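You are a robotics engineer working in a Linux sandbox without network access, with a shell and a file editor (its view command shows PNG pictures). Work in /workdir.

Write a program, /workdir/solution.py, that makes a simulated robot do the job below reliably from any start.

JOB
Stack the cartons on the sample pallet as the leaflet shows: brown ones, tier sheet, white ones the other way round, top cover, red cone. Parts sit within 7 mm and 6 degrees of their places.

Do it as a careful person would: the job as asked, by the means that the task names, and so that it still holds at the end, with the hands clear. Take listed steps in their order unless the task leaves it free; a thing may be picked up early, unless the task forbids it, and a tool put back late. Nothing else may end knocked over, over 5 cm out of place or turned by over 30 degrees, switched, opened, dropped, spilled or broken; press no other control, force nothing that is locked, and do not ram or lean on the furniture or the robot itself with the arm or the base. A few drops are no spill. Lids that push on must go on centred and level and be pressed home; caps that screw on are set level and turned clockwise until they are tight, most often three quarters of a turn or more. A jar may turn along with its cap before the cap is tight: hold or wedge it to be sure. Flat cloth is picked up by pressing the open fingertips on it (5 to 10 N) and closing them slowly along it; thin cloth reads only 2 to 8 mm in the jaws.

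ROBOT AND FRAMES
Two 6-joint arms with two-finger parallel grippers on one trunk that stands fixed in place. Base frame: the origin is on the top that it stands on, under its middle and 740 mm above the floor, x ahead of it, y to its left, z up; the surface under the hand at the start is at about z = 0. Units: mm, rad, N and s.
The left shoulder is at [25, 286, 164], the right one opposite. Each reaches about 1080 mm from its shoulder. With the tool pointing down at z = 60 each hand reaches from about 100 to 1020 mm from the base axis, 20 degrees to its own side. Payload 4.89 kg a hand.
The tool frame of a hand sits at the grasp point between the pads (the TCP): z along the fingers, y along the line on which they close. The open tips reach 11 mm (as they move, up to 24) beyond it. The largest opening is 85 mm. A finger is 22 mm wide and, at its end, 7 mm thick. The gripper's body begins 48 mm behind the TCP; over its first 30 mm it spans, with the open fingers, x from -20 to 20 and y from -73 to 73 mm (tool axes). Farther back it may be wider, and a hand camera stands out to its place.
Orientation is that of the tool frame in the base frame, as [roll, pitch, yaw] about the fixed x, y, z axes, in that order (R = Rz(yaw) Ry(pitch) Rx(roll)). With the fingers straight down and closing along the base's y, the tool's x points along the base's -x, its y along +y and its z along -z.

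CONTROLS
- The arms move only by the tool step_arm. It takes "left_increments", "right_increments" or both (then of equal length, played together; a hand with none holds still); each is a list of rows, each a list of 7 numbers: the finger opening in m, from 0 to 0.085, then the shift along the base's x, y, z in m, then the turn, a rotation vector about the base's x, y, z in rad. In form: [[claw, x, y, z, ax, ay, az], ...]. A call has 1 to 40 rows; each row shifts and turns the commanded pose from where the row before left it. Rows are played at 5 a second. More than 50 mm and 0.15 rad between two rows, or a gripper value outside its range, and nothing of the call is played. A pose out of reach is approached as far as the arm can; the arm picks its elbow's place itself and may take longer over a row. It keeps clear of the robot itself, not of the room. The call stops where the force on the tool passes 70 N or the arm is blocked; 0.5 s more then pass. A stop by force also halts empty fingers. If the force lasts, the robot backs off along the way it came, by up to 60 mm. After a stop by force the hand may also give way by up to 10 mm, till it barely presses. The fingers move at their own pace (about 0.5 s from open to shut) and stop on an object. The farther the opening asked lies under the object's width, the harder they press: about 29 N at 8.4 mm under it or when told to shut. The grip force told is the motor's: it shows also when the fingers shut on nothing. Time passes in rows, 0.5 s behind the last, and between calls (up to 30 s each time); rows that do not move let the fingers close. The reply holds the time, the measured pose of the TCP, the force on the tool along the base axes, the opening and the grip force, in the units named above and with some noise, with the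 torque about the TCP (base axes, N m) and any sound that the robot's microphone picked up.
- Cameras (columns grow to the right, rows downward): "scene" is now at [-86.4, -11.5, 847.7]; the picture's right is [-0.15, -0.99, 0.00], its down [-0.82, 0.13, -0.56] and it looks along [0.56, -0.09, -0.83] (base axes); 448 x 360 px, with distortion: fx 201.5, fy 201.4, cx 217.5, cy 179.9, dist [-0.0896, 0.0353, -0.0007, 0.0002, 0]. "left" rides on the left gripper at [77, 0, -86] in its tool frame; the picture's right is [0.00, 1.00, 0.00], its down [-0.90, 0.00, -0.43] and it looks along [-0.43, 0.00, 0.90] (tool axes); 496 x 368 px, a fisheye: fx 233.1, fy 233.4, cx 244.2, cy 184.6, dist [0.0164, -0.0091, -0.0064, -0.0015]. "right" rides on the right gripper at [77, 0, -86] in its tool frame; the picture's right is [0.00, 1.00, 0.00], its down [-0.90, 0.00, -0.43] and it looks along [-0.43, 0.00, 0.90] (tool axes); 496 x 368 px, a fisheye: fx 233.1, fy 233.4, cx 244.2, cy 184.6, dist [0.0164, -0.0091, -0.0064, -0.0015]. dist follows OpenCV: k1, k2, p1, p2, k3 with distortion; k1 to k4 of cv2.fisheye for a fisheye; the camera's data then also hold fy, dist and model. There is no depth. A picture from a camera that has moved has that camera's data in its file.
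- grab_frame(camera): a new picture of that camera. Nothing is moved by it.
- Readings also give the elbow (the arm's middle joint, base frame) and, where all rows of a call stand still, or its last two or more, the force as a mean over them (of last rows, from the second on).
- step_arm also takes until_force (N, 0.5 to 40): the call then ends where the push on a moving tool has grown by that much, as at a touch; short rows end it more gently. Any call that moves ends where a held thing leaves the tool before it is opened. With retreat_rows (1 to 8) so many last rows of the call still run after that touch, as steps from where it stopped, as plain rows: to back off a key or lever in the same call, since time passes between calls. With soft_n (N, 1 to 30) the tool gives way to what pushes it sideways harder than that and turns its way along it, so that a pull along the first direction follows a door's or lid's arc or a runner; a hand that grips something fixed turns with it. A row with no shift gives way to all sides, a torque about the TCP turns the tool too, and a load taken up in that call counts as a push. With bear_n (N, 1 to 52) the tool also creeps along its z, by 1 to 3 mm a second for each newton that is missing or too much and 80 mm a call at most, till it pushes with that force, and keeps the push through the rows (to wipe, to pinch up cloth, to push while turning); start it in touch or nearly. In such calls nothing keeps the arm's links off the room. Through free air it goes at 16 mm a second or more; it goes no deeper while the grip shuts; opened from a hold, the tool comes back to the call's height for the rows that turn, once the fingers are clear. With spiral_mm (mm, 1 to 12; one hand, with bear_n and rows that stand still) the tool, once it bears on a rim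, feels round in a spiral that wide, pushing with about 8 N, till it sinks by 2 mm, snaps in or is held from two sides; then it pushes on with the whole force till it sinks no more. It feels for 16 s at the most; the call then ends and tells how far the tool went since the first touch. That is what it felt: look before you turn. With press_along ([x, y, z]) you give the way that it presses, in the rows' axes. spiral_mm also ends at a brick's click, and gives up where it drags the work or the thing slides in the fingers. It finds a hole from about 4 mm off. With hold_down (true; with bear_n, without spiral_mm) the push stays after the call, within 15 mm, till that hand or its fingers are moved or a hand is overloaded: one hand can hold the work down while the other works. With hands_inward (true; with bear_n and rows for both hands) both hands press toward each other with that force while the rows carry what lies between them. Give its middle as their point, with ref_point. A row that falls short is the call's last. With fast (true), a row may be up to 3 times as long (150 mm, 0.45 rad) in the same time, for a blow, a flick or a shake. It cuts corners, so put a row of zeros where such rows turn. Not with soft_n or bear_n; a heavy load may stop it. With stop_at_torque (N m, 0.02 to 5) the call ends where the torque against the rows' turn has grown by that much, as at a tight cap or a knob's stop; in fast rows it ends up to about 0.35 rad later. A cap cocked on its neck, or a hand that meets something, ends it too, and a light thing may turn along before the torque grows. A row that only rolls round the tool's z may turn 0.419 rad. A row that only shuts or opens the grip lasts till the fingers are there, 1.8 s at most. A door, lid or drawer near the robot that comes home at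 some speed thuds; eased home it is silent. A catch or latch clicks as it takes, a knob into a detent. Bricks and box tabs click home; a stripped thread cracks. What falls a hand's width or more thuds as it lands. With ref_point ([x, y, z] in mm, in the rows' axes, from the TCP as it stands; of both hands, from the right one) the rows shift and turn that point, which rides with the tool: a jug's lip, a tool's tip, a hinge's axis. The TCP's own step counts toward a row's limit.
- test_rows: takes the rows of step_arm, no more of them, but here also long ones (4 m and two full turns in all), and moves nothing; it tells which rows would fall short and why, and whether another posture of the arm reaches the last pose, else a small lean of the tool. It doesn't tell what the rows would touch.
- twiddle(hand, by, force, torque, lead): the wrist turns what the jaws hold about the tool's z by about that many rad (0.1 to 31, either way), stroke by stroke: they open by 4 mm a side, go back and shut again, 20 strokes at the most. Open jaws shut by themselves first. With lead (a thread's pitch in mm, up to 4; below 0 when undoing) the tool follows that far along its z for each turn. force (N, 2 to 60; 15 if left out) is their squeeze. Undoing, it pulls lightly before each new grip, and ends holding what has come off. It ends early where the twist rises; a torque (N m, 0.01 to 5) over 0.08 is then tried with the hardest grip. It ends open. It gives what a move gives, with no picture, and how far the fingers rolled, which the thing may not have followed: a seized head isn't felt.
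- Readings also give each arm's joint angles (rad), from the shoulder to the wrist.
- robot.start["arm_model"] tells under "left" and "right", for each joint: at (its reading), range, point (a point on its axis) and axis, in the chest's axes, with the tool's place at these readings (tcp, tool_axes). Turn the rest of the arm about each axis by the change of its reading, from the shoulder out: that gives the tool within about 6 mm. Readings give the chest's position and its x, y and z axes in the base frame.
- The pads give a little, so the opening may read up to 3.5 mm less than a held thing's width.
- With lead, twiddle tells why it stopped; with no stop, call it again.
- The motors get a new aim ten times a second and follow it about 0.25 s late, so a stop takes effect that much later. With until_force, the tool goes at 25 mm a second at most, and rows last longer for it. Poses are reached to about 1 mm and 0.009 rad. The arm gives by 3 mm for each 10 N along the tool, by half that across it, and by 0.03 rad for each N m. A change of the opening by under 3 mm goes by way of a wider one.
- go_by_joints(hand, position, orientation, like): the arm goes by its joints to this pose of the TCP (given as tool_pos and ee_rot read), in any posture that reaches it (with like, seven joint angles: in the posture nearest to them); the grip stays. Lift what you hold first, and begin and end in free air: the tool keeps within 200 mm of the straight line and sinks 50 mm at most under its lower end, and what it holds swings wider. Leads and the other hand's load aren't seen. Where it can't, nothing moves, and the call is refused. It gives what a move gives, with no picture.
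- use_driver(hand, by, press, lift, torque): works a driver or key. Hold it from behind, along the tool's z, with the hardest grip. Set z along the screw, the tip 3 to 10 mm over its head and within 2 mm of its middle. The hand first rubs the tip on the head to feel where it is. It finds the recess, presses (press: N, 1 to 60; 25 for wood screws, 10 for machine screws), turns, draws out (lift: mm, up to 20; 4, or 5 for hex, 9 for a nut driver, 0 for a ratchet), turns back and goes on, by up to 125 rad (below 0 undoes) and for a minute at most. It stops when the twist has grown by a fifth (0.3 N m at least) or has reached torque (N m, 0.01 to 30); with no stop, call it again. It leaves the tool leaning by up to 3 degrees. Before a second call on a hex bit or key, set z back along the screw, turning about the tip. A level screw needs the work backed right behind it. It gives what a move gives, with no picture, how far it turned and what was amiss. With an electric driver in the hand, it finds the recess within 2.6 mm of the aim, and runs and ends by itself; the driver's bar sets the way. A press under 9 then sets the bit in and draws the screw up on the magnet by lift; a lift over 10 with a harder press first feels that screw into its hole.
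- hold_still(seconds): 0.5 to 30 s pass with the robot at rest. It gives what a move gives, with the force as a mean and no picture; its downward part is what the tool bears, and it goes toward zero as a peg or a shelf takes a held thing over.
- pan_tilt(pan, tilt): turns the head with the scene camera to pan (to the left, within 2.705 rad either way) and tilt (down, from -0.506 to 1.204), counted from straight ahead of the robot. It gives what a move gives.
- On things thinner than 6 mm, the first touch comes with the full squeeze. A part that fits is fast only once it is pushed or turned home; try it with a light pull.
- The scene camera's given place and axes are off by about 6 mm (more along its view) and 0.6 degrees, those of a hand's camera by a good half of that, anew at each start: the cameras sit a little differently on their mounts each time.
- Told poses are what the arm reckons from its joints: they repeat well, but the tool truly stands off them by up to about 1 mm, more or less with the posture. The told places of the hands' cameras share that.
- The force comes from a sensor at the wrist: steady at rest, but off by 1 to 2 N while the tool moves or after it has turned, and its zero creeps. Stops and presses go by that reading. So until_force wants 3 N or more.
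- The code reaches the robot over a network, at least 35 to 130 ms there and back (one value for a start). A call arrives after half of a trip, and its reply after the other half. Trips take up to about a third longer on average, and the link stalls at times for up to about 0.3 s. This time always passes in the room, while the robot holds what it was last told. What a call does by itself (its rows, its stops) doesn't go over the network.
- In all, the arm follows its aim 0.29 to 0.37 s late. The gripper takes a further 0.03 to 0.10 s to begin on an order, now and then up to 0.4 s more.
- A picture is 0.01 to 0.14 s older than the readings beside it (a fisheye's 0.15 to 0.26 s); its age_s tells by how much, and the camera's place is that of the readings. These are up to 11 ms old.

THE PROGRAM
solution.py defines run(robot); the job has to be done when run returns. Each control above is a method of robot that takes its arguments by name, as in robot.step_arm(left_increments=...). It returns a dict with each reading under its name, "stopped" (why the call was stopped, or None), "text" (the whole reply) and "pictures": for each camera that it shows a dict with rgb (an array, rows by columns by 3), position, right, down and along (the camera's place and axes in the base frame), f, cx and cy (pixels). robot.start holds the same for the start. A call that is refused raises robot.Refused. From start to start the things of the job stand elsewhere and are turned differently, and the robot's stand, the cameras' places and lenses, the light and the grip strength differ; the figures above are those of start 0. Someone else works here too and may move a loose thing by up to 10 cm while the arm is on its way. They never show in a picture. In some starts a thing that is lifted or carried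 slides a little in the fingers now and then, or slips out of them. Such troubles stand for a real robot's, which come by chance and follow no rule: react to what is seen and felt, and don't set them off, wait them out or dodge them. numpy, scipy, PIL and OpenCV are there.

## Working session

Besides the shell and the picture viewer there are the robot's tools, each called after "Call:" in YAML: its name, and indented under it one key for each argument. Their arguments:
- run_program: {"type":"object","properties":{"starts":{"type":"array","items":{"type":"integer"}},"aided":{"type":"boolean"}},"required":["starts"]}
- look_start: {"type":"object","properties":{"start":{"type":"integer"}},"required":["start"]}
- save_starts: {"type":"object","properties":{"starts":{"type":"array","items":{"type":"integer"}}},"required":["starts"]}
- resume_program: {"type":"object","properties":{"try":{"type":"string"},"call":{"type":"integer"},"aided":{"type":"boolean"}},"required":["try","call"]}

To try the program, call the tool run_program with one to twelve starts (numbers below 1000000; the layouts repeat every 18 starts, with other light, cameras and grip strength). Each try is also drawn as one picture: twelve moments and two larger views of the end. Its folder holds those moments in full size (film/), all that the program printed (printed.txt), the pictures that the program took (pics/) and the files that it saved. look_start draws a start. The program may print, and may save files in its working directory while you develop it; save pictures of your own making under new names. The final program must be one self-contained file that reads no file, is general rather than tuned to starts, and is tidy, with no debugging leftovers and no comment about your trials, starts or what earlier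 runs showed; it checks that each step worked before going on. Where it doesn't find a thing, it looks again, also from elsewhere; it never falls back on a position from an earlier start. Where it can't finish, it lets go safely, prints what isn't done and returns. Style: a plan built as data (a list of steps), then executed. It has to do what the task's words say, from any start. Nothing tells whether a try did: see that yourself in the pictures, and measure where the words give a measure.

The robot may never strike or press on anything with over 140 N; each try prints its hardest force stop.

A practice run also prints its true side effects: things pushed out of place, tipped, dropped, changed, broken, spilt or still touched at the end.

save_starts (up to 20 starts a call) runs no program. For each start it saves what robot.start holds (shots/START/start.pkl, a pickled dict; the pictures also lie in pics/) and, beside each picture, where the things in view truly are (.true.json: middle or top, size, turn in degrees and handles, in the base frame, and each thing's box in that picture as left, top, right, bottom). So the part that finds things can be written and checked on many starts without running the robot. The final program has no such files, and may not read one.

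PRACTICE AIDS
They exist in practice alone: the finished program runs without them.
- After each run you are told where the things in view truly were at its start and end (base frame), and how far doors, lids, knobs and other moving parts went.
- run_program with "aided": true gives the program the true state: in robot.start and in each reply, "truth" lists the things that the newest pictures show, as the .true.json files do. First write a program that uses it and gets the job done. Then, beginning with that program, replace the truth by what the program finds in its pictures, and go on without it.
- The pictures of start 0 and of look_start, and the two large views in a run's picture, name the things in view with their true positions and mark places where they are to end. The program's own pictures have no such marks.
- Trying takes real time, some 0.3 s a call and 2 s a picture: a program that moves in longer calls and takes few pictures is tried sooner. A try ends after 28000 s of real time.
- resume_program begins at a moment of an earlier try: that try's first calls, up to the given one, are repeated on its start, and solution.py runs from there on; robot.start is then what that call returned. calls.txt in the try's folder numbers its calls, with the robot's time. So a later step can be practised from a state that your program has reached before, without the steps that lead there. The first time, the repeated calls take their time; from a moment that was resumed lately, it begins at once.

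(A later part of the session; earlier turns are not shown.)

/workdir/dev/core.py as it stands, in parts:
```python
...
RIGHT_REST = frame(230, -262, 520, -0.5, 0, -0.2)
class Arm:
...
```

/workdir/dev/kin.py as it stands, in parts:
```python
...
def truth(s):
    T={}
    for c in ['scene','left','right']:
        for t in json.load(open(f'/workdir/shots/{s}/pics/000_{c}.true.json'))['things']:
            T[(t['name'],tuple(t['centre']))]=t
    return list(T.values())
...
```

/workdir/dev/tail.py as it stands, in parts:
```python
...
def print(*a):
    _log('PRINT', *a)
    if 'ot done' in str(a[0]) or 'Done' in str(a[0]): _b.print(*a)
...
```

View /workdir/runs/031_start120/film.png

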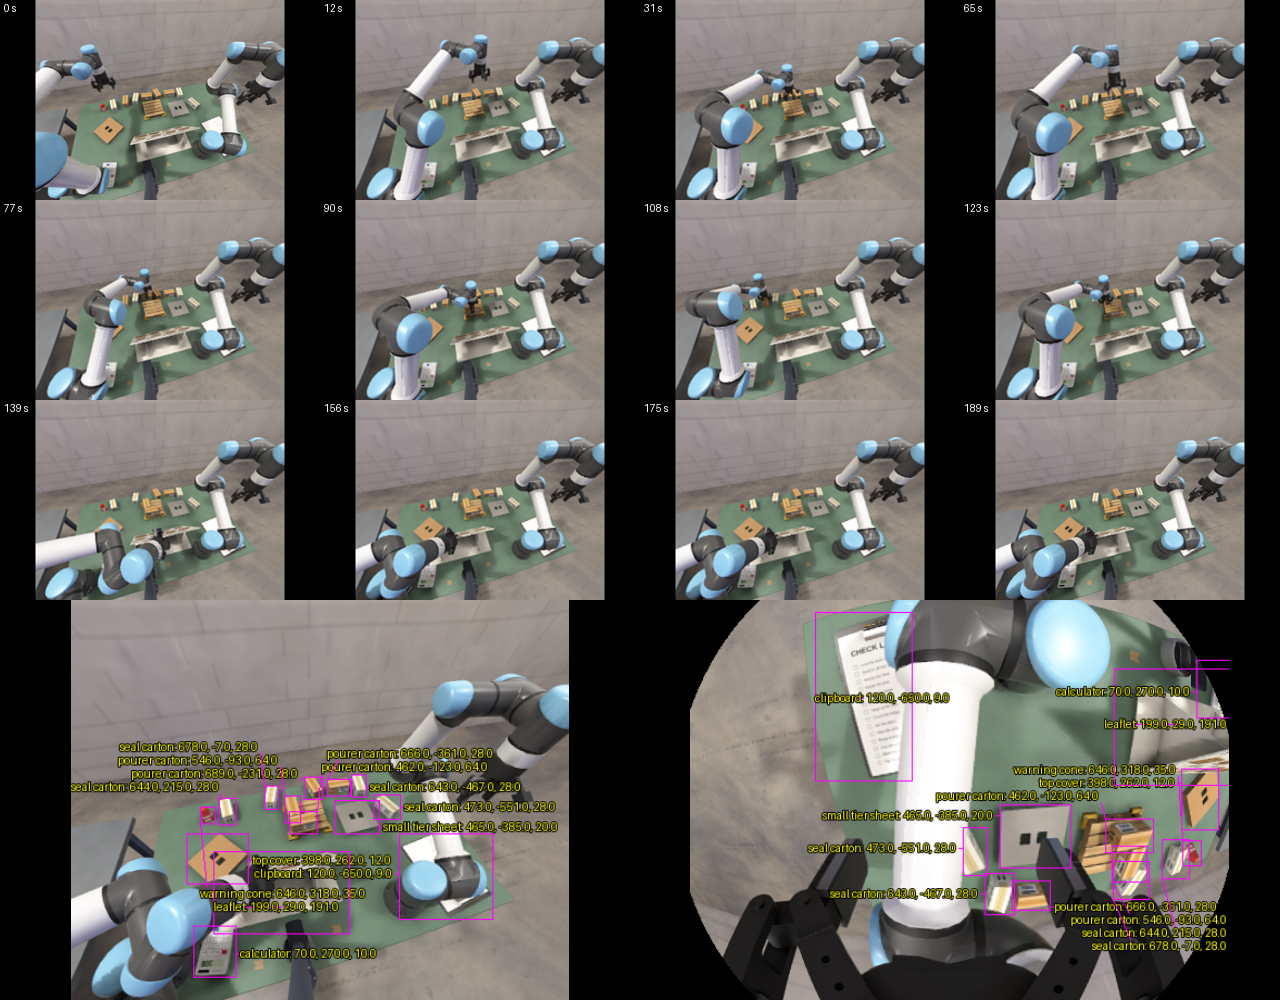

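```bash
cd /workdir && ls runs/031_start120 && cut -c1-260 runs/031_start120/calls.txt | sed -n '1,8p;60,100p'; cat dev/tail.py; ls dev
```

```text
calls.txt
film
film.png
pics
printed.txt
solution.py
1 1.4 s step_arm
2 2.8 s step_arm
3 4.2 s step_arm
4 6.2 s step_arm
5 6.3 s grab_frame
6 9.0 s step_arm
7 9.2 s grab_frame
8 11.8 s step_arm
60 132.6 s grab_frame
61 138.6 s step_arm
62 143.4 s step_arm
63 145.1 s step_arm
64 148.1 s step_arm
65 151.3 s step_arm
66 152.3 s step_arm
67 153.8 s step_arm
68 155.2 s step_arm
69 156.2 s step_arm
70 157.6 s step_arm
71 159.1 s step_arm
72 160.1 s step_arm
73 161.6 s step_arm
74 163.0 s step_arm
75 164.0 s step_arm
76 165.4 s step_arm
77 166.8 s step_arm
78 167.8 s step_arm
79 169.3 s step_arm
80 170.7 s step_arm
81 171.7 s step_arm
82 173.1 s step_arm
83 174.5 s step_arm
84 175.9 s step_arm
85 176.9 s step_arm
86 178.4 s step_arm
87 179.8 s step_arm
88 180.8 s step_arm
89 182.2 s step_arm
90 183.7 s step_arm
91 184.7 s step_arm
92 186.1 s step_arm
93 187.5 s step_arm
94 188.5 s step_arm


# ======== development only
import pickle as _pk, builtins as _b, traceback as _tb, functools as _ft, inspect as _in
np.set_printoptions(linewidth=200, precision=1, suppress=True)
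_S = dict(clock=0, pics=[], truth=None, calls=0)
_N = {'pourer carton':'brown carton','seal carton':'white carton','small tier sheet':'tier sheet','top cover':'top cover','warning cone':'red cone','sample pallet':'pallet','leaflet':'leaflet'}
def _log(*a):
    with open('log.txt', 'a') as f: _b.print('%6.1f c%d' % (_S['clock'], _S['calls']), *a, file=f)
def print(*a):
    _log('PRINT', *a)
    if 'ot done' in str(a[0]) or 'Done' in str(a[0]): _b.print(*a)
def _p(T):
    return np.r_[T[:3, 3], np.degrees(Rotation.from_matrix(T[:3, :3]).as_euler('ZXY'))]
def _err(s):
    c = [t for t in _S['truth'] or [] if _N.get(t['name']) == s.shape.name]
    if not c: return ''
    mid = (s.pose @ frame(z=-s.shape.size[2] / 2))[:3, 3]
    t = min(c, key=lambda t: norm(mid - t['centre']))
    yaw = np.radians(t['yaw'] - (0 if 'carton' in s.shape.name else 90))
    return 'ERR %s tilt %s' % (np.r_[mid - t['centre'], np.degrees(wrap(yaw_of(s.pose) - yaw, s.shape.symmetry))], t['tilt'])
def _s(s): return '%s %s sup %.2f ev %.0f %s' % (s.shape.name + ('' if s.shape.foot is None else '/foot%.1f' % s.shape.foot), _p(s.pose), s.support, s.evidence, _err(s))
def _wrap(cls, name, before=None, after=None):
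    if not hasattr(cls, name): return
    f = getattr(cls, name)
    @_ft.wraps(f)
    def g(self, *a, **k):
        if before: before(self, *a, **k)
        r = f(self, *a, **k)
        if after: after(self, r, *a, **k)
        return r
    setattr(cls, name, g)
def _who(): return '/'.join([f.function for f in _in.stack(0) if f.function not in ('g', '<lambda>', '_who', 'look', 'grab_frame', 'locate', '<listcomp>')][:1])
_wrap(View, 'best', after=lambda v, r, *a, **k: _log('   ', _who(), 'pic', len(_S['pics']) - 1, _s(r), *(['inhand', _p(inv(v.hand) @ r.pose)] if len(a) > 4 and a[4] is HELD else [])))
_wrap(Arm, 'feel', after=lambda s, r, pose, *a, **k: _log('    feel', r, 'short by', (s.pose - pose)[:3, 3], 'op', s.opening, 'grip', _S['r'][s.side + '_gripper_force'], 'F', _S['r'][s.side + '_contact_force'], _S['r'][s.side + '_torque']))
_wrap(Stacker, 'stack', before=lambda s, step: _log('STEP', step.name))
_wrap(Stacker, 'choose', after=lambda s, r, *a: _log('  chose', s.arm.side, _s(r)))
_wrap(Stacker, 'calibrate', after=lambda s, r, sh, *a: _log('  calib', _s(Sighting(sh, r)), 'mount', _p(s.arm.mount)))
_wrap(Stacker, 'survey', after=lambda s, r, *a, **k: [_log('  loose', _s(x)) for x in s.loose])
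_wrap(Stacker, 'scrutinise', after=lambda s, r, sh, *a, **k: [_log('  scrut', _s(x)) for x in s.loose if x.shape.name == sh.name and x.evidence < -1e9])
_wrap(Stacker, 'easiest', after=lambda s, r, th, *a: _log('  hold', _p(r), 'OBST' * bool(s.crowding(th, r, 2)), s.crowding(th, r), s.crowding(th, r, 2)))
_wrap(Stacker, 'drag', before=lambda s, *a: _log('PRINT drag'))
_wrap(LeafletKeeper, 'grasp', after=lambda s, r: _log('  leaflet lifted F', _S['r']['left_contact_force'], _S['r']['left_torque']))
_wrap(Stacker, 'clearing', after=lambda s, r, *a, **k: _log('  clearing', _p(r)))
_wrap(Arm, 'move', after=lambda s, r, *a, **k: a and distance(s.pose, a[-1]) > 5 and _log('  SHORT', _p(s.pose), _p(a[-1])))
_wrap(Stacker, 'inspect', after=lambda s, r, *a, **k: _log('  done', ''.join('x' if p.done else '?' if p.laid else '.' for p in s.plan)))
def _keep(s, v, *a, **k): _S['pics'][-1].update(hand=v.hand, opening=s.opening, mount=s.mount)
_wrap(Arm, 'look', after=_keep)
class _Proxy:
    def __init__(s, r): s.r = r
    def __getattr__(s, n): return getattr(s.r, n)
    def step_arm(s, **k):
        r = s.r.step_arm(**k); _S['clock'] = r['clock']; _S['calls'] += 1; _S['r'] = r
        if r['stopped'] and 'until_force' not in k or 'sound' in r['text'] or 'thud' in r['text']:
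            h = 'left' if 'left_increments' in k else 'right'
            _log('  STOP', r['stopped'], r[h + '_tool_pos'], [l[:150] for l in r['text'].split('\n') if 'sound' in l or 'thud' in l])
        return r
    def grab_frame(s, camera):
        r = s.r.grab_frame(camera=camera); _S['truth'] = r.get('truth'); _S['calls'] += 1
        _S['pics'].append(dict(r['pictures'][camera], truth=r.get('truth') or [], cam=camera, tag=_who(), clock=_S['clock'])); return r
_run = run
def run(robot):
    try: _run(_Proxy(robot))
    except Exception: _log(_tb.format_exc()); raise
    finally: _pk.dump(_S['pics'], open('pics.pkl', 'wb'))
aided.py
c1.py
cam.py
cast.py
col.py
core.py
core_v1.py
core_v2.py
core_v3.py
data.py
draw.py
drop.py
drops.pkl
ed.py
fake.py
head.py
hem.py
kin.py
leaf0.png
leaf1.png
leaf2.png
leaf3.png
leaf4.png
leaf5.png
leaf6.png
leafall.py
leafonly.py
m0.png
m1.png
m2.png
mont.py
mounts.pkl
p1.py
p2.py
p3.py
p4.py
p5.py
p6.py
p7.py
park.py
r0.pkl
r1.pkl
rep.sh
rep2.sh
s0_left.png
s0_right.png
s0_scene.png
s1.py
s2.py
s3.py
s4.py
s5.py
show.py
slip.py
t.png
t1.py
t2.py
t3.py
t3b.py
t4.py
t5.py
t6.py
t7.py
t8.py
t9.py
tail.py
top.py
vis.py
```

Call:
save_starts:
  starts: [120]

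```text
shots/120: start.pkl, pics/000_scene.true.json, pics/000_right.true.json, pics/000_left.true.json
```

```bash
cd /workdir && cat runs/031_start120/printed.txt | head -3; python3 - <<'E'
import pickle,glob,os,numpy as np
for d in sorted(glob.glob('shots/*'),key=lambda s:int(s.split('/')[1])):
    s=pickle.load(open(d+'/start.pkl','rb'))
    print(d.split('/')[1], s['left_tool_pos'], s['left_ee_rot'], s['right_tool_pos'], s['right_ee_rot'], s['right_joint angles'])
E
cat dev/kin.py
```

```text
Upset: the right hand does not get to its goal
Upset: the right hand does not get to its goal
Upset: the right hand does not get to its goal
0 [538.6, 156.6, 356.7] [-3.141, 0.0, -3.141] [612.3, -422.4, 339.4] [3.142, 0.0, 3.14] [-0.25, 0.103, 0.0, 1.482, 1.585, 1.571, -0.248]
1 [534.9, 167.9, 303.3] [-3.14, 0.0, 3.14] [573.1, -401.6, 305.6] [-3.141, 0.0, -3.141] [-0.227, 0.014, 0.0, 1.663, 1.677, 1.571, -0.227]
2 [531.4, 178.2, 286.0] [3.138, 0.002, -3.137] [532.7, -344.3, 271.3] [-3.141, 0.0, -3.142] [-0.126, -0.059, 0.0, 1.822, 1.763, 1.571, -0.126]
3 [516.3, 220.8, 252.0] [-3.14, 0.0, -3.142] [519.7, -211.5, 311.2] [3.142, 0.0, -3.141] [0.157, -0.009, 0.0, 1.67, 1.662, 1.571, 0.157]
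4 [538.1, 158.1, 294.4] [-3.141, 0.0, 3.141] [585.9, -347.4, 286.1] [-3.142, 0.0, 3.142] [-0.119, 0.063, 0.0, 1.663, 1.724, 1.571, -0.119]
5 [534.5, 170.8, 344.6] [-3.141, 0.0, -3.142] [454.1, -329.4, 273.7] [-3.141, 0.002, 3.14] [-0.112, -0.251, 0.0, 1.976, 1.724, 1.571, -0.112]
6 [598.4, 244.8, 332.3] [-3.142, 0.0, -3.14] [570.9, -294.0, 305.7] [3.141, 0.0, -3.141] [-0.016, 0.045, 0.0, 1.63, 1.676, 1.571, -0.017]
7 [545.4, 132.2, 319.3] [-3.141, 0.0, 3.142] [464.9, -314.5, 264.4] [-3.142, 0.0, 3.141] [-0.072, -0.211, 0.0, 1.97, 1.759, 1.571, -0.072]
8 [548.7, 118.8, 313.3] [3.14, 0.001, 3.142] [562.4, -383.5, 289.3] [-3.14, 0.0, -3.141] [-0.197, -0.005, 0.0, 1.724, 1.719, 1.573, -0.197]
9 [528.9, 188.5, 281.7] [3.141, -0.002, 3.141] [653.3, -281.9, 271.7] [3.142, 0.0, 3.141] [0.007, 0.255, 0.0, 1.473, 1.728, 1.571, 0.007]
10 [542.9, 142.5, 333.7] [-3.142, 0.0, -3.14] [489.8, -359.0, 259.4] [3.141, 0.0, -3.142] [-0.173, -0.166, 0.0, 1.948, 1.78, 1.571, -0.173]
11 [558.8, 49.4, 289.0] [-3.142, 0.0, -3.142] [356.1, -313.1, 252.2] [3.14, 0.002, 3.136] [-0.096, -0.506, 0.0, 2.183, 1.679, 1.569, -0.091]
12 [578.9, 180.2, 323.8] [3.142, 0.0, 3.14] [316.2, -225.7, 348.3] [3.141, 0.0, -3.142] [0.218, -0.48, 0.0, 1.925, 1.445, 1.571, 0.218]
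13 [606.9, 212.8, 327.9] [-3.142, 0.0, 3.141] [393.8, -264.6, 307.2] [-3.142, 0.0, 3.141] [0.065, -0.358, 0.0, 1.96, 1.602, 1.571, 0.063]
14 [553.2, 93.2, 326.8] [3.142, 0.0, -3.141] [491.9, -269.5, 350.2] [3.142, 0.0, 3.14] [0.037, -0.129, 0.0, 1.682, 1.552, 1.571, 0.038]
15 [536.2, 164.2, 355.1] [3.142, 0.002, -3.141] [525.5, -317.7, 264.2] [3.141, 0.0, -3.141] [-0.068, -0.061, 0.0, 1.843, 1.782, 1.571, -0.068]
16 [537.5, 159.4, 268.2] [-3.142, 0.0, -3.142] [394.3, -264.7, 320.4] [3.141, 0.002, -3.14] [0.063, -0.358, 0.0, 1.929, 1.573, 1.571, 0.063]
17 [553.6, 91.8, 322.9] [-3.141, 0.002, -3.14] [523.7, -343.7, 306.5] [3.141, -0.002, -3.14] [-0.127, -0.094, 0.0, 1.763, 1.669, 1.571, -0.127]
18 [606.8, 137.4, 281.4] [-3.142, -0.001, 3.141] [601.8, -398.0, 355.3] [-3.142, -0.001, 3.142] [-0.209, 0.079, 0.0, 1.466, 1.545, 1.573, -0.208]
19 [525.3, 197.6, 322.6] [-3.142, 0.0, -3.142] [542.5, -285.2, 353.2] [3.142, 0.0, 3.141] [0.002, -0.023, 0.0, 1.576, 1.555, 1.571, 0.002]
20 [534.2, 172.0, 289.3] [3.141, 0.0, -3.14] [629.0, -371.5, 264.4] [-3.14, 0.002, 3.141] [-0.152, 0.166, 0.0, 1.602, 1.77, 1.573, -0.152]
21 [617.8, 278.2, 330.3] [3.141, 0.0, 3.141] [557.8, -290.2, 261.5] [3.142, 0.0, 3.141] [-0.009, 0.033, 0.0, 1.756, 1.789, 1.571, -0.009]
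22 [535.3, 168.2, 326.3] [-3.14, 0.002, -3.14] [625.8, -332.9, 265.6] [-3.142, 0.0, -3.141] [-0.084, 0.169, 0.0, 1.593, 1.763, 1.571, -0.084]
23 [608.2, 104.8, 259.3] [3.141, 0.0, 3.142] [500.2, -345.7, 322.7] [3.141, 0.004, 3.141] [-0.138, -0.157, 0.0, 1.777, 1.623, 1.571, -0.138]
24 [573.7, 288.2, 265.3] [-3.142, 0.0, 3.141] [636.0, -350.6, 311.6] [3.14, 0.0, -3.14] [-0.113, 0.175, 0.0, 1.47, 1.644, 1.569, -0.113]
25 [603.4, 105.9, 280.7] [3.141, 0.0, -3.141] [485.2, -281.4, 258.1] [3.141, 0.0, 3.142] [0.01, -0.133, 0.0, 1.922, 1.791, 1.571, 0.01]
26 [545.3, 132.1, 278.5] [-3.142, 0.0, -3.14] [467.6, -310.4, 308.8] [3.141, 0.0, -3.14] [-0.061, -0.216, 0.0, 1.859, 1.644, 1.571, -0.063]
27 [595.1, 111.3, 293.2] [3.141, 0.0, -3.142] [653.3, -281.8, 272.0] [-3.141, 0.0, -3.141] [0.007, 0.255, 0.0, 1.473, 1.728, 1.571, 0.007]
28 [545.4, 131.4, 292.5] [-3.141, 0.0, -3.142] [541.8, -422.7, 313.3] [-3.142, 0.0, 3.142] [-0.288, -0.066, 0.0, 1.719, 1.655, 1.571, -0.288]
29 [560.6, -10.4, 321.1] [3.141, 0.0, 3.141] [451.4, -333.5, 272.1] [-3.14, 0.0, -3.141] [-0.122, -0.262, 0.0, 1.986, 1.726, 1.571, -0.122]
30 [600.1, 218.0, 264.7] [-3.141, 0.0, 3.142] [409.7, -239.9, 328.0] [3.142, -0.002, -3.141] [0.127, -0.291, 0.0, 1.866, 1.573, 1.571, 0.127]
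31 [536.1, 164.3, 317.0] [-3.14, 0.002, -3.141] [513.2, -228.3, 323.6] [3.142, 0.0, 3.14] [0.124, -0.042, 0.0, 1.672, 1.63, 1.571, 0.126]
32 [602.5, 172.6, 278.4] [-3.14, -0.002, -3.138] [372.8, -294.0, 274.7] [3.142, 0.0, -3.14] [-0.026, -0.442, 0.0, 2.093, 1.651, 1.571, -0.028]
33 [571.6, 220.4, 342.5] [-3.142, 0.0, -3.142] [605.3, -252.0, 285.4] [3.142, 0.0, -3.141] [0.061, 0.157, 0.0, 1.559, 1.714, 1.571, 0.061]
34 [549.1, 114.2, 315.0] [-3.141, -0.002, 3.141] [497.5, -260.4, 304.4] [-3.142, 0.002, 3.14] [0.058, -0.105, 0.0, 1.778, 1.676, 1.571, 0.059]
35 [537.6, 160.6, 332.1] [3.14, 0.002, 3.14] [528.6, -315.0, 359.0] [3.14, -0.003, -3.141] [-0.065, -0.072, 0.0, 1.607, 1.532, 1.569, -0.063]
120 [531.6, 178.2, 339.8] [-3.141, 0.002, -3.141] [158.6, -616.6, 397.6] [3.142, 0.002, 3.142] [2.691, -1.312, 0.0, 1.669, 0.354, 1.571, 2.691]
import numpy as np, pickle, json
from scipy.spatial.transform import Rotation as Rot
def down(yaw, pitch=0.0):
    R = Rot.from_euler('z', yaw).as_matrix() @ np.diag([1., -1., -1.])
    return R @ Rot.from_euler('y', pitch).as_matrix()
def rv(w):
    import cv2
    return cv2.Rodrigues(np.asarray(w,float))[0]
class Arm:
    def __init__(s,start,hand):
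        m=start['arm_model'][hand]; C=np.array(start['chest position']); 
        s.at=np.array(m['at']); s.rng=np.array(m['range']); s.pt=np.array(m['point'])+C; s.ax=np.array(m['axis'])
        s.tcp=np.array(m['tcp'])+C; s.R=np.array(m['tool_axes']).T
    def fk(s,q):
        R=np.eye(3); t=np.zeros(3); P=[];A=[]
        for i in range(7):
            p=R@s.pt[i]+t; a=R@s.ax[i]; P.append(p);A.append(a)
            Q=rv(a*(q[i]-s.at[i])); R=Q@R; t=Q@(t-p)+p
        return R@s.tcp+t,R@s.R,np.array(P),np.array(A)
    def ik(s,p,R,q=None):
        q=np.array(s.at if q is None else q,float)
        for _ in range(60):
            p0,R0,P,A=s.fk(q)
            e=np.r_[(p-p0)/300,Rot.from_matrix(R@R0.T).as_rotvec()]
            if np.linalg.norm(e)<1e-3: return q
            J=np.vstack([np.cross(A,p0-P).T/300,A.T])
            d=J.T@np.linalg.solve(J@J.T+1e-3*np.eye(6),e)
            q+=d*min(1,0.4/np.abs(d).max())
        return None
def truth(s):
    T={}
    for c in ['scene','left','right']:
        for t in json.load(open(f'/workdir/shots/{s}/pics/000_{c}.true.json'))['things']:
            T[(t['name'],tuple(t['centre']))]=t
    return list(T.values())
if __name__=='__main__':
  for s in range(18):
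    d=pickle.load(open(f'shots/{s}/start.pkl','rb')); T=truth(s)
    L=[t for t in T if t['name']=='leaflet']
    if not L: print(s,'no leaflet',len(T)); continue
    L=L[0]; a=np.radians(L['yaw']-90); n=np.array([np.cos(a),np.sin(a),0]); sd=np.array([-n[1],n[0],0])
    top=np.array(L['centre'])-44*n; top[2]=264
    E=top+np.linspace(-210,210,85)[:,None]*sd
    out=[]
    for t in T:
        if t['name']=='leaflet': continue
        cl=[]
        for h in('left','right'):
            A=Arm(d,h); p=np.array(t['centre']); p[2]=t['foot_top_z'][1]-(10 if 'carton' in t['name'] else -10)
            q=A.ik(p,down(np.pi))
            if q is None: cl.append(-99); continue
            _,_,P,X=A.fk(q); el=P[3]+X[1]*((P[1]-P[3])@X[1])
            U=P[1]+np.linspace(0,1,86)[:,None]*(el-P[1])
            cl.append(round(np.linalg.norm(U[:,None]-E[None],axis=2).min()))
        if max(cl)<90: out.append((t['name'][:6],t['centre'][:2],cl))
    print(s,len(T),L['centre'],L['yaw'],out)
```

Call:
save_starts:
  starts: [1002,1020,1038,1056,1074,1092,1110,1128,1146,1164,1182,1200,1218,1236,1254,1272,1290,1308,1326,1344]

```text
shots/1002: start.pkl, pics/000_scene.true.json, pics/000_right.true.json, pics/000_left.true.json
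shots/1020: start.pkl, pics/000_scene.true.json, pics/000_right.true.json, pics/000_left.true.json
shots/1038: start.pkl, pics/000_scene.true.json, pics/000_right.true.json, pics/000_left.true.json
shots/1056: start.pkl, pics/000_scene.true.json, pics/000_right.true.json, pics/000_left.true.json
shots/1074: start.pkl, pics/000_scene.true.json, pics/000_right.true.json, pics/000_left.true.json
shots/1092: start.pkl, pics/000_scene.true.json, pics/000_right.true.json, pics/000_left.true.json
shots/1110: start.pkl, pics/000_scene.true.json, pics/000_right.true.json, pics/000_left.true.json
shots/1128: start.pkl, pics/000_scene.true.json, pics/000_right.true.json, pics/000_left.true.json
shots/1146: start.pkl, pics/000_scene.true.json, pics/000_right.true.json, pics/000_left.true.json
shots/1164: start.pkl, pics/000_scene.true.json, pics/000_right.true.json, pics/000_left.true.json
shots/1182: start.pkl, pics/000_scene.true.json, pics/000_right.true.json, pics/000_left.true.json
shots/1200: start.pkl, pics/000_scene.true.json, pics/000_right.true.json, pics/000_left.true.json
shots/1218: start.pkl, pics/000_scene.true.json, pics/000_right.true.json, pics/000_left.true.json
shots/1236: start.pkl, pics/000_scene.true.json, pics/000_right.true.json, pics/000_left.true.json
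shots/1254: start.pkl, pics/000_scene.true.json, pics/000_right.true.json, pics/000_left.true.json
shots/1272: start.pkl, pics/000_scene.true.json, pics/000_right.true.json, pics/000_left.true.json
shots/1290: start.pkl, pics/000_scene.true.json, pics/000_right.true.json, pics/000_left.true.json
shots/1308: start.pkl, pics/000_scene.true.json, pics/000_right.true.json, pics/000_left.true.json
shots/1326: start.pkl, pics/000_scene.true.json, pics/000_right.true.json, pics/000_left.true.json
shots/1344: start.pkl, pics/000_scene.true.json, pics/000_right.true.json, pics/000_left.true.json
```

```bash
cd /workdir; cat > dev/post.py <<'E'
import pickle,glob,os,sys,numpy as np
lo=int(sys.argv[1]); allp=len(sys.argv)>2
n=0
for d in sorted(glob.glob('shots/*'),key=lambda s:int(s.split('/')[1])):
    k=int(d.split('/')[1])
    if k<lo: continue
    n+=1
    s=pickle.load(open(d+'/start.pkl','rb'))
    for h in ('left','right'):
        q=s[h+'_joint angles']
        odd=abs(q[0])>0.6 or q[1]<-0.55 or q[3]<1 or abs(q[5]-1.571)>0.05 or abs(q[6])>0.6
        if odd or allp and h=='right': print(k,k%18,h,s[h+'_tool_pos'],s[h+'_ee_rot'],q)
print(n,'starts')
E
python3 dev/post.py 1000 all; python3 -c "
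import pickle
s=pickle.load(open('shots/120/start.pkl','rb')); print(s['arm_model']['right']); print(s['right_elbow'])"
```

```text
1002 12 right [394.9, -263.2, 289.2] [3.141, 0.0, -3.141] [0.066, -0.351, 0.0, 2.004, 1.653, 1.571, 0.066]
1020 12 right [399.6, -256.8, 267.2] [3.142, 0.0, 3.141] [0.084, -0.325, 0.0, 2.044, 1.719, 1.571, 0.084]
1038 12 right [160.4, -616.8, 395.2] [3.14, -0.009, -3.136] [2.698, -1.323, 0.0, 1.674, 0.36, 1.569, 2.693]
1056 12 right [317.0, -224.5, 335.0] [3.141, 0.0, 3.141] [0.222, -0.482, 0.0, 1.96, 1.478, 1.571, 0.223]
1074 12 right [417.5, -226.3, 296.8] [3.142, 0.0, -3.141] [0.161, -0.253, 0.0, 1.916, 1.663, 1.571, 0.161]
1092 12 right [420.3, -219.3, 316.7] [-3.141, 0.0, 3.14] [0.176, -0.241, 0.0, 1.857, 1.616, 1.571, 0.178]
1110 12 right [317.2, -223.8, 282.7] [-3.141, 0.0, 3.141] [0.225, -0.482, 0.0, 2.093, 1.611, 1.571, 0.223]
1128 12 right [160.1, -616.3, 398.3] [3.141, 0.0, 3.141] [2.697, -1.312, 0.0, 1.667, 0.354, 1.571, 2.695]
1146 12 right [398.4, -258.3, 302.5] [3.141, 0.0, 3.142] [0.08, -0.339, 0.0, 1.962, 1.623, 1.571, 0.08]
1164 12 right [314.6, -228.0, 267.0] [-3.141, 0.0, -3.141] [0.213, -0.494, 0.0, 2.14, 1.644, 1.571, 0.213]
1182 12 right [427.2, -207.2, 348.5] [-3.141, 0.0, -3.142] [0.204, -0.211, 0.0, 1.754, 1.543, 1.571, 0.204]
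1200 12 right [406.5, -245.4, 330.4] [-3.141, 0.0, -3.141] [0.115, -0.305, 0.0, 1.868, 1.562, 1.571, 0.113]
1218 12 right [407.8, -242.9, 291.2] [-3.142, 0.002, -3.141] [0.12, -0.295, 0.0, 1.962, 1.669, 1.571, 0.12]
1236 12 right [504.4, -245.6, 250.3] [3.141, 0.0, 3.142] [0.089, -0.051, 0.0, 1.869, 1.819, 1.571, 0.089]
1254 12 right [401.6, -252.9, 299.3] [3.142, -0.002, -3.142] [0.094, -0.323, 0.0, 1.96, 1.635, 1.571, 0.094]
1272 12 right [407.5, -243.8, 275.5] [-3.142, -0.002, -3.141] [0.119, -0.291, 0.0, 2.0, 1.707, 1.571, 0.119]
1290 12 right [408.5, -241.9, 350.6] [-3.141, 0.0, -3.141] [0.122, -0.295, 0.0, 1.81, 1.513, 1.571, 0.124]
1308 12 right [427.8, -205.9, 335.5] [-3.142, -0.002, 3.142] [0.208, -0.208, 0.0, 1.784, 1.576, 1.571, 0.208]
1326 12 right [403.8, -250.0, 288.1] [-3.141, 0.0, -3.141] [0.103, -0.312, 0.0, 1.981, 1.667, 1.571, 0.103]
1344 12 right [314.5, -228.2, 360.0] [3.142, 0.0, 3.142] [0.211, -0.485, 0.0, 1.897, 1.412, 1.571, 0.211]
20 starts
{'at': [2.69095, -1.31249, 0.0, 1.66871, 0.355, 1.57097, 2.6913], 'range': [[-2.96706, 2.96706], [-1.65806, 1.95477], [0.0, 0.0], [0.03491, 2.86234], [-1.15192, 4.76475], [-2.96706, 2.96706], [-3.05433, 3.05433]], 'point': [[60.0, -420.0, 0.0], [-0.1, -544.2, 0.0], [-0.1, -544.2, 0.0], [426.8, -605.3, 108.6], [303.8, -545.7, 476.0], [248.5, -660.0, 476.0], [158.6, -616.5, 375.9]], 'axis': [[0.0, 0.0, 1.0], [-0.4355, -0.9002, 0.0], [0.0, 0.0, 0.0], [-0.4355, -0.9002, 0.0], [0.4355, 0.9002, 0.0], [0.9002, -0.4355, 0.0013], [0.0012, -0.0004, -1.0]], 'slides': [False, False, False, False, False, False, False], 'tcp': [158.7, -616.6, 233.8], 'tool_axes': [[-1.0, 0.0003, -0.0012], [0.0003, 1.0, -0.0004], [0.0012, -0.0004, -1.0]]}
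[427.0, -604.8, 273.0]
```

Call:
save_starts:
  starts: [2009,2027,2045,2063,2081,2099,2117,2135,2153,2171,2011,2029,2047,2065,2083,2101,2119,2137,2155,2173]

```text
shots/2009: start.pkl, pics/000_scene.true.json, pics/000_right.true.json, pics/000_left.true.json
shots/2027: start.pkl, pics/000_scene.true.json, pics/000_right.true.json, pics/000_left.true.json
shots/2045: start.pkl, pics/000_scene.true.json, pics/000_right.true.json, pics/000_left.true.json
shots/2063: start.pkl, pics/000_scene.true.json, pics/000_right.true.json, pics/000_left.true.json
shots/2081: start.pkl, pics/000_scene.true.json, pics/000_right.true.json, pics/000_left.true.json
shots/2099: start.pkl, pics/000_scene.true.json, pics/000_right.true.json, pics/000_left.true.json
shots/2117: start.pkl, pics/000_scene.true.json, pics/000_right.true.json, pics/000_left.true.json
shots/2135: start.pkl, pics/000_scene.true.json, pics/000_right.true.json, pics/000_left.true.json
shots/2153: start.pkl, pics/000_scene.true.json, pics/000_right.true.json, pics/000_left.true.json
shots/2171: start.pkl, pics/000_scene.true.json, pics/000_right.true.json, pics/000_left.true.json
shots/2011: start.pkl, pics/000_scene.true.json, pics/000_right.true.json, pics/000_left.true.json
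shots/2029: start.pkl, pics/000_scene.true.json, pics/000_right.true.json, pics/000_left.true.json
shots/2047: start.pkl, pics/000_scene.true.json, pics/000_right.true.json, pics/000_left.true.json
shots/2065: start.pkl, pics/000_scene.true.json, pics/000_right.true.json, pics/000_left.true.json
shots/2083: start.pkl, pics/000_scene.true.json, pics/000_right.true.json, pics/000_left.true.json
shots/2101: start.pkl, pics/000_scene.true.json, pics/000_right.true.json, pics/000_left.true.json
shots/2119: start.pkl, pics/000_scene.true.json, pics/000_right.true.json, pics/000_left.true.json
shots/2137: start.pkl, pics/000_scene.true.json, pics/000_right.true.json, pics/000_left.true.json
shots/2155: start.pkl, pics/000_scene.true.json, pics/000_right.true.json, pics/000_left.true.json
shots/2173: start.pkl, pics/000_scene.true.json, pics/000_right.true.json, pics/000_left.true.json
```

Call:
save_starts:
  starts: [2012,2030,2048,2066,2084,2102,2120,2138,2156,2174,2014,2032,2050,2068,2086,2104,2122,2140,2158,2176]

```text
shots/2012: start.pkl, pics/000_scene.true.json, pics/000_right.true.json, pics/000_left.true.json
shots/2030: start.pkl, pics/000_scene.true.json, pics/000_right.true.json, pics/000_left.true.json
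shots/2048: start.pkl, pics/000_scene.true.json, pics/000_right.true.json, pics/000_left.true.json
shots/2066: start.pkl, pics/000_scene.true.json, pics/000_right.true.json, pics/000_left.true.json
shots/2084: start.pkl, pics/000_scene.true.json, pics/000_right.true.json, pics/000_left.true.json
shots/2102: start.pkl, pics/000_scene.true.json, pics/000_right.true.json, pics/000_left.true.json
shots/2120: start.pkl, pics/000_scene.true.json, pics/000_right.true.json, pics/000_left.true.json
shots/2138: start.pkl, pics/000_scene.true.json, pics/000_right.true.json, pics/000_left.true.json
shots/2156: start.pkl, pics/000_scene.true.json, pics/000_right.true.json, pics/000_left.true.json
shots/2174: start.pkl, pics/000_scene.true.json, pics/000_right.true.json, pics/000_left.true.json
shots/2014: start.pkl, pics/000_scene.true.json, pics/000_right.true.json, pics/000_left.true.json
shots/2032: start.pkl, pics/000_scene.true.json, pics/000_right.true.json, pics/000_left.true.json
shots/2050: start.pkl, pics/000_scene.true.json, pics/000_right.true.json, pics/000_left.true.json
shots/2068: start.pkl, pics/000_scene.true.json, pics/000_right.true.json, pics/000_left.true.json
shots/2086: start.pkl, pics/000_scene.true.json, pics/000_right.true.json, pics/000_left.true.json
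shots/2104: start.pkl, pics/000_scene.true.json, pics/000_right.true.json, pics/000_left.true.json
shots/2122: start.pkl, pics/000_scene.true.json, pics/000_right.true.json, pics/000_left.true.json
shots/2140: start.pkl, pics/000_scene.true.json, pics/000_right.true.json, pics/000_left.true.json
shots/2158: start.pkl, pics/000_scene.true.json, pics/000_right.true.json, pics/000_left.true.json
shots/2176: start.pkl, pics/000_scene.true.json, pics/000_right.true.json, pics/000_left.true.json
```

Call:
save_starts:
  starts: [3006,3007,3008,3009,3010,3011,3012,3013,3014,3015,3016,3021,3023,3024,3025,3026,3027,3028,3029,3030]

```text
shots/3006: start.pkl, pics/000_scene.true.json, pics/000_right.true.json, pics/000_left.true.json
shots/3007: start.pkl, pics/000_scene.true.json, pics/000_right.true.json, pics/000_left.true.json
shots/3008: start.pkl, pics/000_scene.true.json, pics/000_right.true.json, pics/000_left.true.json
shots/3009: start.pkl, pics/000_scene.true.json, pics/000_right.true.json, pics/000_left.true.json
shots/3010: start.pkl, pics/000_scene.true.json, pics/000_right.true.json, pics/000_left.true.json
shots/3011: start.pkl, pics/000_scene.true.json, pics/000_right.true.json, pics/000_left.true.json
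shots/3012: start.pkl, pics/000_scene.true.json, pics/000_right.true.json, pics/000_left.true.json
shots/3013: start.pkl, pics/000_scene.true.json, pics/000_right.true.json, pics/000_left.true.json
shots/3014: start.pkl, pics/000_scene.true.json, pics/000_right.true.json, pics/000_left.true.json
shots/3015: start.pkl, pics/000_scene.true.json, pics/000_right.true.json, pics/000_left.true.json
shots/3016: start.pkl, pics/000_scene.true.json, pics/000_right.true.json, pics/000_left.true.json
shots/3021: start.pkl, pics/000_scene.true.json, pics/000_right.true.json, pics/000_left.true.json
shots/3023: start.pkl, pics/000_scene.true.json, pics/000_right.true.json, pics/000_left.true.json
shots/3024: start.pkl, pics/000_scene.true.json, pics/000_right.true.json, pics/000_left.true.json
shots/3025: start.pkl, pics/000_scene.true.json, pics/000_right.true.json, pics/000_left.true.json
shots/3026: start.pkl, pics/000_scene.true.json, pics/000_right.true.json, pics/000_left.true.json
shots/3027: start.pkl, pics/000_scene.true.json, pics/000_right.true.json, pics/000_left.true.json
shots/3028: start.pkl, pics/000_scene.true.json, pics/000_right.true.json, pics/000_left.true.json
shots/3029: start.pkl, pics/000_scene.true.json, pics/000_right.true.json, pics/000_left.true.json
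shots/3030: start.pkl, pics/000_scene.true.json, pics/000_right.true.json, pics/000_left.true.json
```

Call:
save_starts:
  starts: [3031,3032,3033,3034,3039,3041,3042,3043,3044,3045,3046,3047,3048,3049,3050,3051,3052,3057,3059,3060]

```text
shots/3031: start.pkl, pics/000_scene.true.json, pics/000_right.true.json, pics/000_left.true.json
shots/3032: start.pkl, pics/000_scene.true.json, pics/000_right.true.json, pics/000_left.true.json
shots/3033: start.pkl, pics/000_scene.true.json, pics/000_right.true.json, pics/000_left.true.json
shots/3034: start.pkl, pics/000_scene.true.json, pics/000_right.true.json, pics/000_left.true.json
shots/3039: start.pkl, pics/000_scene.true.json, pics/000_right.true.json, pics/000_left.true.json
shots/3041: start.pkl, pics/000_scene.true.json, pics/000_right.true.json, pics/000_left.true.json
shots/3042: start.pkl, pics/000_scene.true.json, pics/000_right.true.json, pics/000_left.true.json
shots/3043: start.pkl, pics/000_scene.true.json, pics/000_right.true.json, pics/000_left.true.json
shots/3044: start.pkl, pics/000_scene.true.json, pics/000_right.true.json, pics/000_left.true.json
shots/3045: start.pkl, pics/000_scene.true.json, pics/000_right.true.json, pics/000_left.true.json
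shots/3046: start.pkl, pics/000_scene.true.json, pics/000_right.true.json, pics/000_left.true.json
shots/3047: start.pkl, pics/000_scene.true.json, pics/000_right.true.json, pics/000_left.true.json
shots/3048: start.pkl, pics/000_scene.true.json, pics/000_right.true.json, pics/000_left.true.json
shots/3049: start.pkl, pics/000_scene.true.json, pics/000_right.true.json, pics/000_left.true.json
shots/3050: start.pkl, pics/000_scene.true.json, pics/000_right.true.json, pics/000_left.true.json
shots/3051: start.pkl, pics/000_scene.true.json, pics/000_right.true.json, pics/000_left.true.json
shots/3052: start.pkl, pics/000_scene.true.json, pics/000_right.true.json, pics/000_left.true.json
shots/3057: start.pkl, pics/000_scene.true.json, pics/000_right.true.json, pics/000_left.true.json
shots/3059: start.pkl, pics/000_scene.true.json, pics/000_right.true.json, pics/000_left.true.json
shots/3060: start.pkl, pics/000_scene.true.json, pics/000_right.true.json, pics/000_left.true.json
```

Call:
save_starts:
  starts: [3061,3062,3063,3064,3065,3066,3067,3068,3069,3070,3075,3077,3078,3079,3080,3081,3082,3083,3084,3085]

```text
shots/3061: start.pkl, pics/000_scene.true.json, pics/000_right.true.json, pics/000_left.true.json
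shots/3062: start.pkl, pics/000_scene.true.json, pics/000_right.true.json, pics/000_left.true.json
shots/3063: start.pkl, pics/000_scene.true.json, pics/000_right.true.json, pics/000_left.true.json
shots/3064: start.pkl, pics/000_scene.true.json, pics/000_right.true.json, pics/000_left.true.json
shots/3065: start.pkl, pics/000_scene.true.json, pics/000_right.true.json, pics/000_left.true.json
shots/3066: start.pkl, pics/000_scene.true.json, pics/000_right.true.json, pics/000_left.true.json
shots/3067: start.pkl, pics/000_scene.true.json, pics/000_right.true.json, pics/000_left.true.json
shots/3068: start.pkl, pics/000_scene.true.json, pics/000_right.true.json, pics/000_left.true.json
shots/3069: start.pkl, pics/000_scene.true.json, pics/000_right.true.json, pics/000_left.true.json
shots/3070: start.pkl, pics/000_scene.true.json, pics/000_right.true.json, pics/000_left.true.json
shots/3075: start.pkl, pics/000_scene.true.json, pics/000_right.true.json, pics/000_left.true.json
shots/3077: start.pkl, pics/000_scene.true.json, pics/000_right.true.json, pics/000_left.true.json
shots/3078: start.pkl, pics/000_scene.true.json, pics/000_right.true.json, pics/000_left.true.json
shots/3079: start.pkl, pics/000_scene.true.json, pics/000_right.true.json, pics/000_left.true.json
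shots/3080: start.pkl, pics/000_scene.true.json, pics/000_right.true.json, pics/000_left.true.json
shots/3081: start.pkl, pics/000_scene.true.json, pics/000_right.true.json, pics/000_left.true.json
shots/3082: start.pkl, pics/000_scene.true.json, pics/000_right.true.json, pics/000_left.true.json
shots/3083: start.pkl, pics/000_scene.true.json, pics/000_right.true.json, pics/000_left.true.json
shots/3084: start.pkl, pics/000_scene.true.json, pics/000_right.true.json, pics/000_left.true.json
shots/3085: start.pkl, pics/000_scene.true.json, pics/000_right.true.json, pics/000_left.true.json
```

```bash
cd /workdir; python3 dev/post.py 2000
```

```text
2027 11 left [388.6, -2.9, 360.0] [-3.141, 0.002, 3.142] [0.658, 0.063, 0.0, 1.475, 1.538, 1.571, 0.658]
2156 14 right [302.3, -242.9, 302.6] [-3.141, 0.0, 3.141] [0.168, -0.552, 0.0, 2.075, 1.522, 1.571, 0.168]
2171 11 right [342.8, -328.8, 274.9] [-3.142, 0.002, 3.141] [-0.157, -0.564, 0.0, 2.152, 1.59, 1.569, -0.157]
100 starts
```

```bash
cd /workdir && cat > /tmp/k.py <<'E'
import sys,pickle,numpy as np
sys.path.insert(0,'dev'); import kin, core
np.set_printoptions(precision=2,suppress=True,linewidth=200)
s=pickle.load(open('shots/120/start.pkl','rb'))
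A=kin.Arm(s,'right')
R=core.RIGHT_REST[:3,:3]*[-1,1,-1]
q1=A.ik(core.RIGHT_REST[:3,3],R,[0.1,-0.4,0,1.6,1.3,1.57,0.5]); print(q1)
q0=A.at
p0=A.fk(q0)[0];p1=A.fk(q1)[0]
for t in np.linspace(0,1,13):
    q=q0+(q1-q0)*t; p,Rr,P,X=A.fk(q)
    d=(p1-p0)/np.linalg.norm(p1-p0); u=np.clip((p-p0)@d,0,np.linalg.norm(p1-p0))
    print(round(t,2),p.round(),'off',round(np.linalg.norm(p-p0-u*d)),'shoulder',P[1].round(),'elbow',P[3].round(),'wrist',P[4].round())
for t in kin.truth(120): print(t['name'],t['centre'],t.get('size'),t['yaw'])
for t in kin.truth(12): 
  if t['name'] in('leaflet',): print(t['name'],t['centre'],t.get('size'),t['yaw'])
E
python3 /tmp/k.py
```

```text
[ 0.31 -0.6   0.    1.55  1.09  1.71  0.8 ]
0.0 [ 159. -617.  398.] off 0 shoulder [  -0. -544.  164.] elbow [ 427. -605.  273.] wrist [ 304. -546.  640.]
0.08 [  97. -613.  416.] off 64 shoulder [ -24. -530.  164.] elbow [ 377. -670.  297.] wrist [ 254. -576.  657.]
0.17 [  42. -593.  433.] off 124 shoulder [ -44. -511.  164.] elbow [ 316. -721.  320.] wrist [ 202. -592.  673.]
0.25 [  -5. -559.  448.] off 176 shoulder [ -60. -489.  164.] elbow [ 247. -757.  344.] wrist [ 152. -593.  687.]
0.33 [ -38. -513.  463.] off 217 shoulder [ -71. -464.  164.] elbow [ 173. -777.  366.] wrist [ 107. -581.  700.]
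0.42 [ -55. -461.  475.] off 244 shoulder [ -77. -438.  164.] elbow [  99. -779.  388.] wrist [  71. -559.  711.]
0.5 [ -56. -405.  487.] off 254 shoulder [ -78. -410.  164.] elbow [  28. -766.  409.] wrist [  45. -529.  721.]
0.58 [ -39. -352.  496.] off 247 shoulder [ -73. -383.  164.] elbow [ -36. -738.  429.] wrist [  32. -495.  729.]
0.67 [  -6. -305.  504.] off 223 shoulder [ -63. -358.  164.] elbow [ -89. -699.  448.] wrist [  32. -460.  735.]
0.75 [  41. -269.  511.] off 184 shoulder [ -48. -335.  164.] elbow [-131. -650.  466.] wrist [  44. -430.  740.]
0.83 [  99. -249.  515.] off 131 shoulder [ -29. -315.  164.] elbow [-158. -596.  484.] wrist [  66. -406.  743.]
0.92 [ 164. -246.  519.] off 68 shoulder [  -7. -299.  164.] elbow [-172. -540.  500.] wrist [  97. -392.  744.]
1.0 [ 230. -262.  520.] off 0 shoulder [  18. -289.  164.] elbow [-171. -486.  514.] wrist [ 132. -390.  743.]
pourer carton [689.0, -231.0, 28.0] [110.0, 50.0, 55.0] -170.0
pourer carton [677.0, -121.0, 28.0] [110.0, 50.0, 55.0] 81.0
pourer carton [666.0, -361.0, 28.0] [110.0, 50.0, 55.0] -92.0
pourer carton [669.0, 96.0, 28.0] [110.0, 50.0, 55.0] 173.0
seal carton [644.0, 215.0, 28.0] [110.0, 50.0, 55.0] -172.0
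seal carton [643.0, -467.0, 28.0] [110.0, 50.0, 55.0] 171.0
seal carton [678.0, -7.0, 28.0] [110.0, 50.0, 55.0] -15.0
seal carton [473.0, -551.0, 28.0] [110.0, 50.0, 55.0] 21.0
small tier sheet [465.0, -385.0, 20.0] [166.0, 166.0, 4.0] 90.0
top cover [398.0, 262.0, 12.0] [176.0, 176.0, 23.0] 41.0
warning cone [646.0, 318.0, 35.0] [54.0, 54.0, 70.0] 10.0
clipboard [120.0, -650.0, 9.0] [228.0, 320.0, 18.0] 96.0
leaflet [191.0, -144.0, 133.0] [420.0, 193.0, 265.0] 89.0
```

View /workdir/shots/120/pics/000_scene.png

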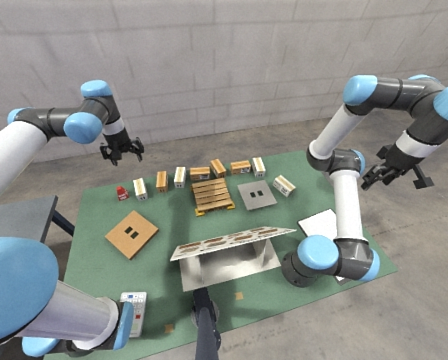

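```bash
cd /workdir && cp dev/core.py dev/core_v4.py && cat dev/core.py > solution.py && cat >> solution.py <<'E'


def run(robot):
    pose = RIGHT_REST
    try:
        r = robot.go_by_joints(hand="right", position=pose[:3, 3].tolist(),
                               orientation=Rotation.from_matrix(pose[:3, :3] * [-1, 1, -1]).as_euler("xyz").tolist(),
                               like=[0, 0, 0, 1.6, 1.6, 1.57, 0])
        print(r["text"])
    except robot.Refused as e:
        print("refused", e)
    raise SystemExit("test only")
E
```

```text
(no output)
```

Call:
run_program:
  starts: [120]
  aided: true

```text
start 120: the program crashed; ended at 4 s after 1 calls; force stops 0; side effects: none; picture: runs/039_start120/film.png
truly, at the start (base frame, mm): pourer carton middle [689.0, -231.0, 28.0], turned -170.0 degrees; pourer carton middle [677.0, -121.0, 28.0], turned 81.0 degrees; pourer carton middle [666.0, -361.0, 28.0], turned -92.0 degrees; pourer carton middle [669.0, 96.0, 28.0], turned 173.0 degrees; seal carton middle [644.0, 215.0, 28.0], turned -172.0 degrees; seal carton middle [643.0, -467.0, 28.0], turned 171.0 degrees; seal carton middle [678.0, -7.0, 28.0], turned -15.0 degrees; seal carton middle [473.0, -551.0, 28.0], turned 21.0 degrees; small tier sheet middle [465.0, -385.0, 20.0], turned 90.0 degrees; top cover middle [398.0, 262.0, 12.0], turned 41.0 degrees; warning cone middle [646.0, 318.0, 35.0], turned 10.0 degrees; clipboard middle [120.0, -650.0, 9.0], turned 96.0 degrees
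truly, at the end (base frame, mm): pourer carton middle [689.0, -231.0, 28.0], turned -170.0 degrees; pourer carton middle [677.0, -121.0, 28.0], turned 81.0 degrees; pourer carton middle [666.0, -361.0, 28.0], turned -92.0 degrees; pourer carton middle [669.0, 96.0, 28.0], turned 173.0 degrees; seal carton middle [644.0, 215.0, 28.0], turned -172.0 degrees; seal carton middle [643.0, -467.0, 28.0], turned 171.0 degrees; seal carton middle [678.0, -7.0, 28.0], turned -15.0 degrees; seal carton middle [473.0, -551.0, 28.0], turned 21.0 degrees; small tier sheet middle [465.0, -385.0, 20.0], turned 90.0 degrees; top cover middle [398.0, 262.0, 12.0], turned 41.0 degrees; warning cone middle [646.0, 318.0, 35.0], turned 10.0 degrees
clock: 3.6
left_tool_pos: [531.6, 178.5, 339.7]
left_ee_rot: [-3.141, 0.002, -3.141]
left_contact_force: [-0.7, -0.1, -0.6]
left_torque: [0.01, -0.11, 0.01]
left_opening: 85.2
left_gripper_force: 0.0
left_joint angles: [0.218, 0.047, 0.0, 1.541, 1.59, 1.571, 0.218]
left_elbow: [78.0, 409.1, 588.8]
right_tool_pos: [230.4, -262.4, 520.3]
right_ee_rot: [-3.14, 0.201, 2.643]
right_contact_force: [-0.7, 1.3, -1.1]
right_torque: [-0.17, -0.1, -0.01]
right_opening: 85.2
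right_gripper_force: 0.0
right_joint angles: [0.307, -0.602, 0.0, 1.548, 1.086, 1.716, 0.796]
right_elbow: [-171.1, -485.9, 513.8]
chest position: [-0.1, -0.1, 164.0]
chest axes: [[1.0, 0.0, 0.0], [0.0, 1.0, 0.0], [0.0, 0.0, 1.0]]
head pan, tilt: [-0.26, 0.86]
test only
```

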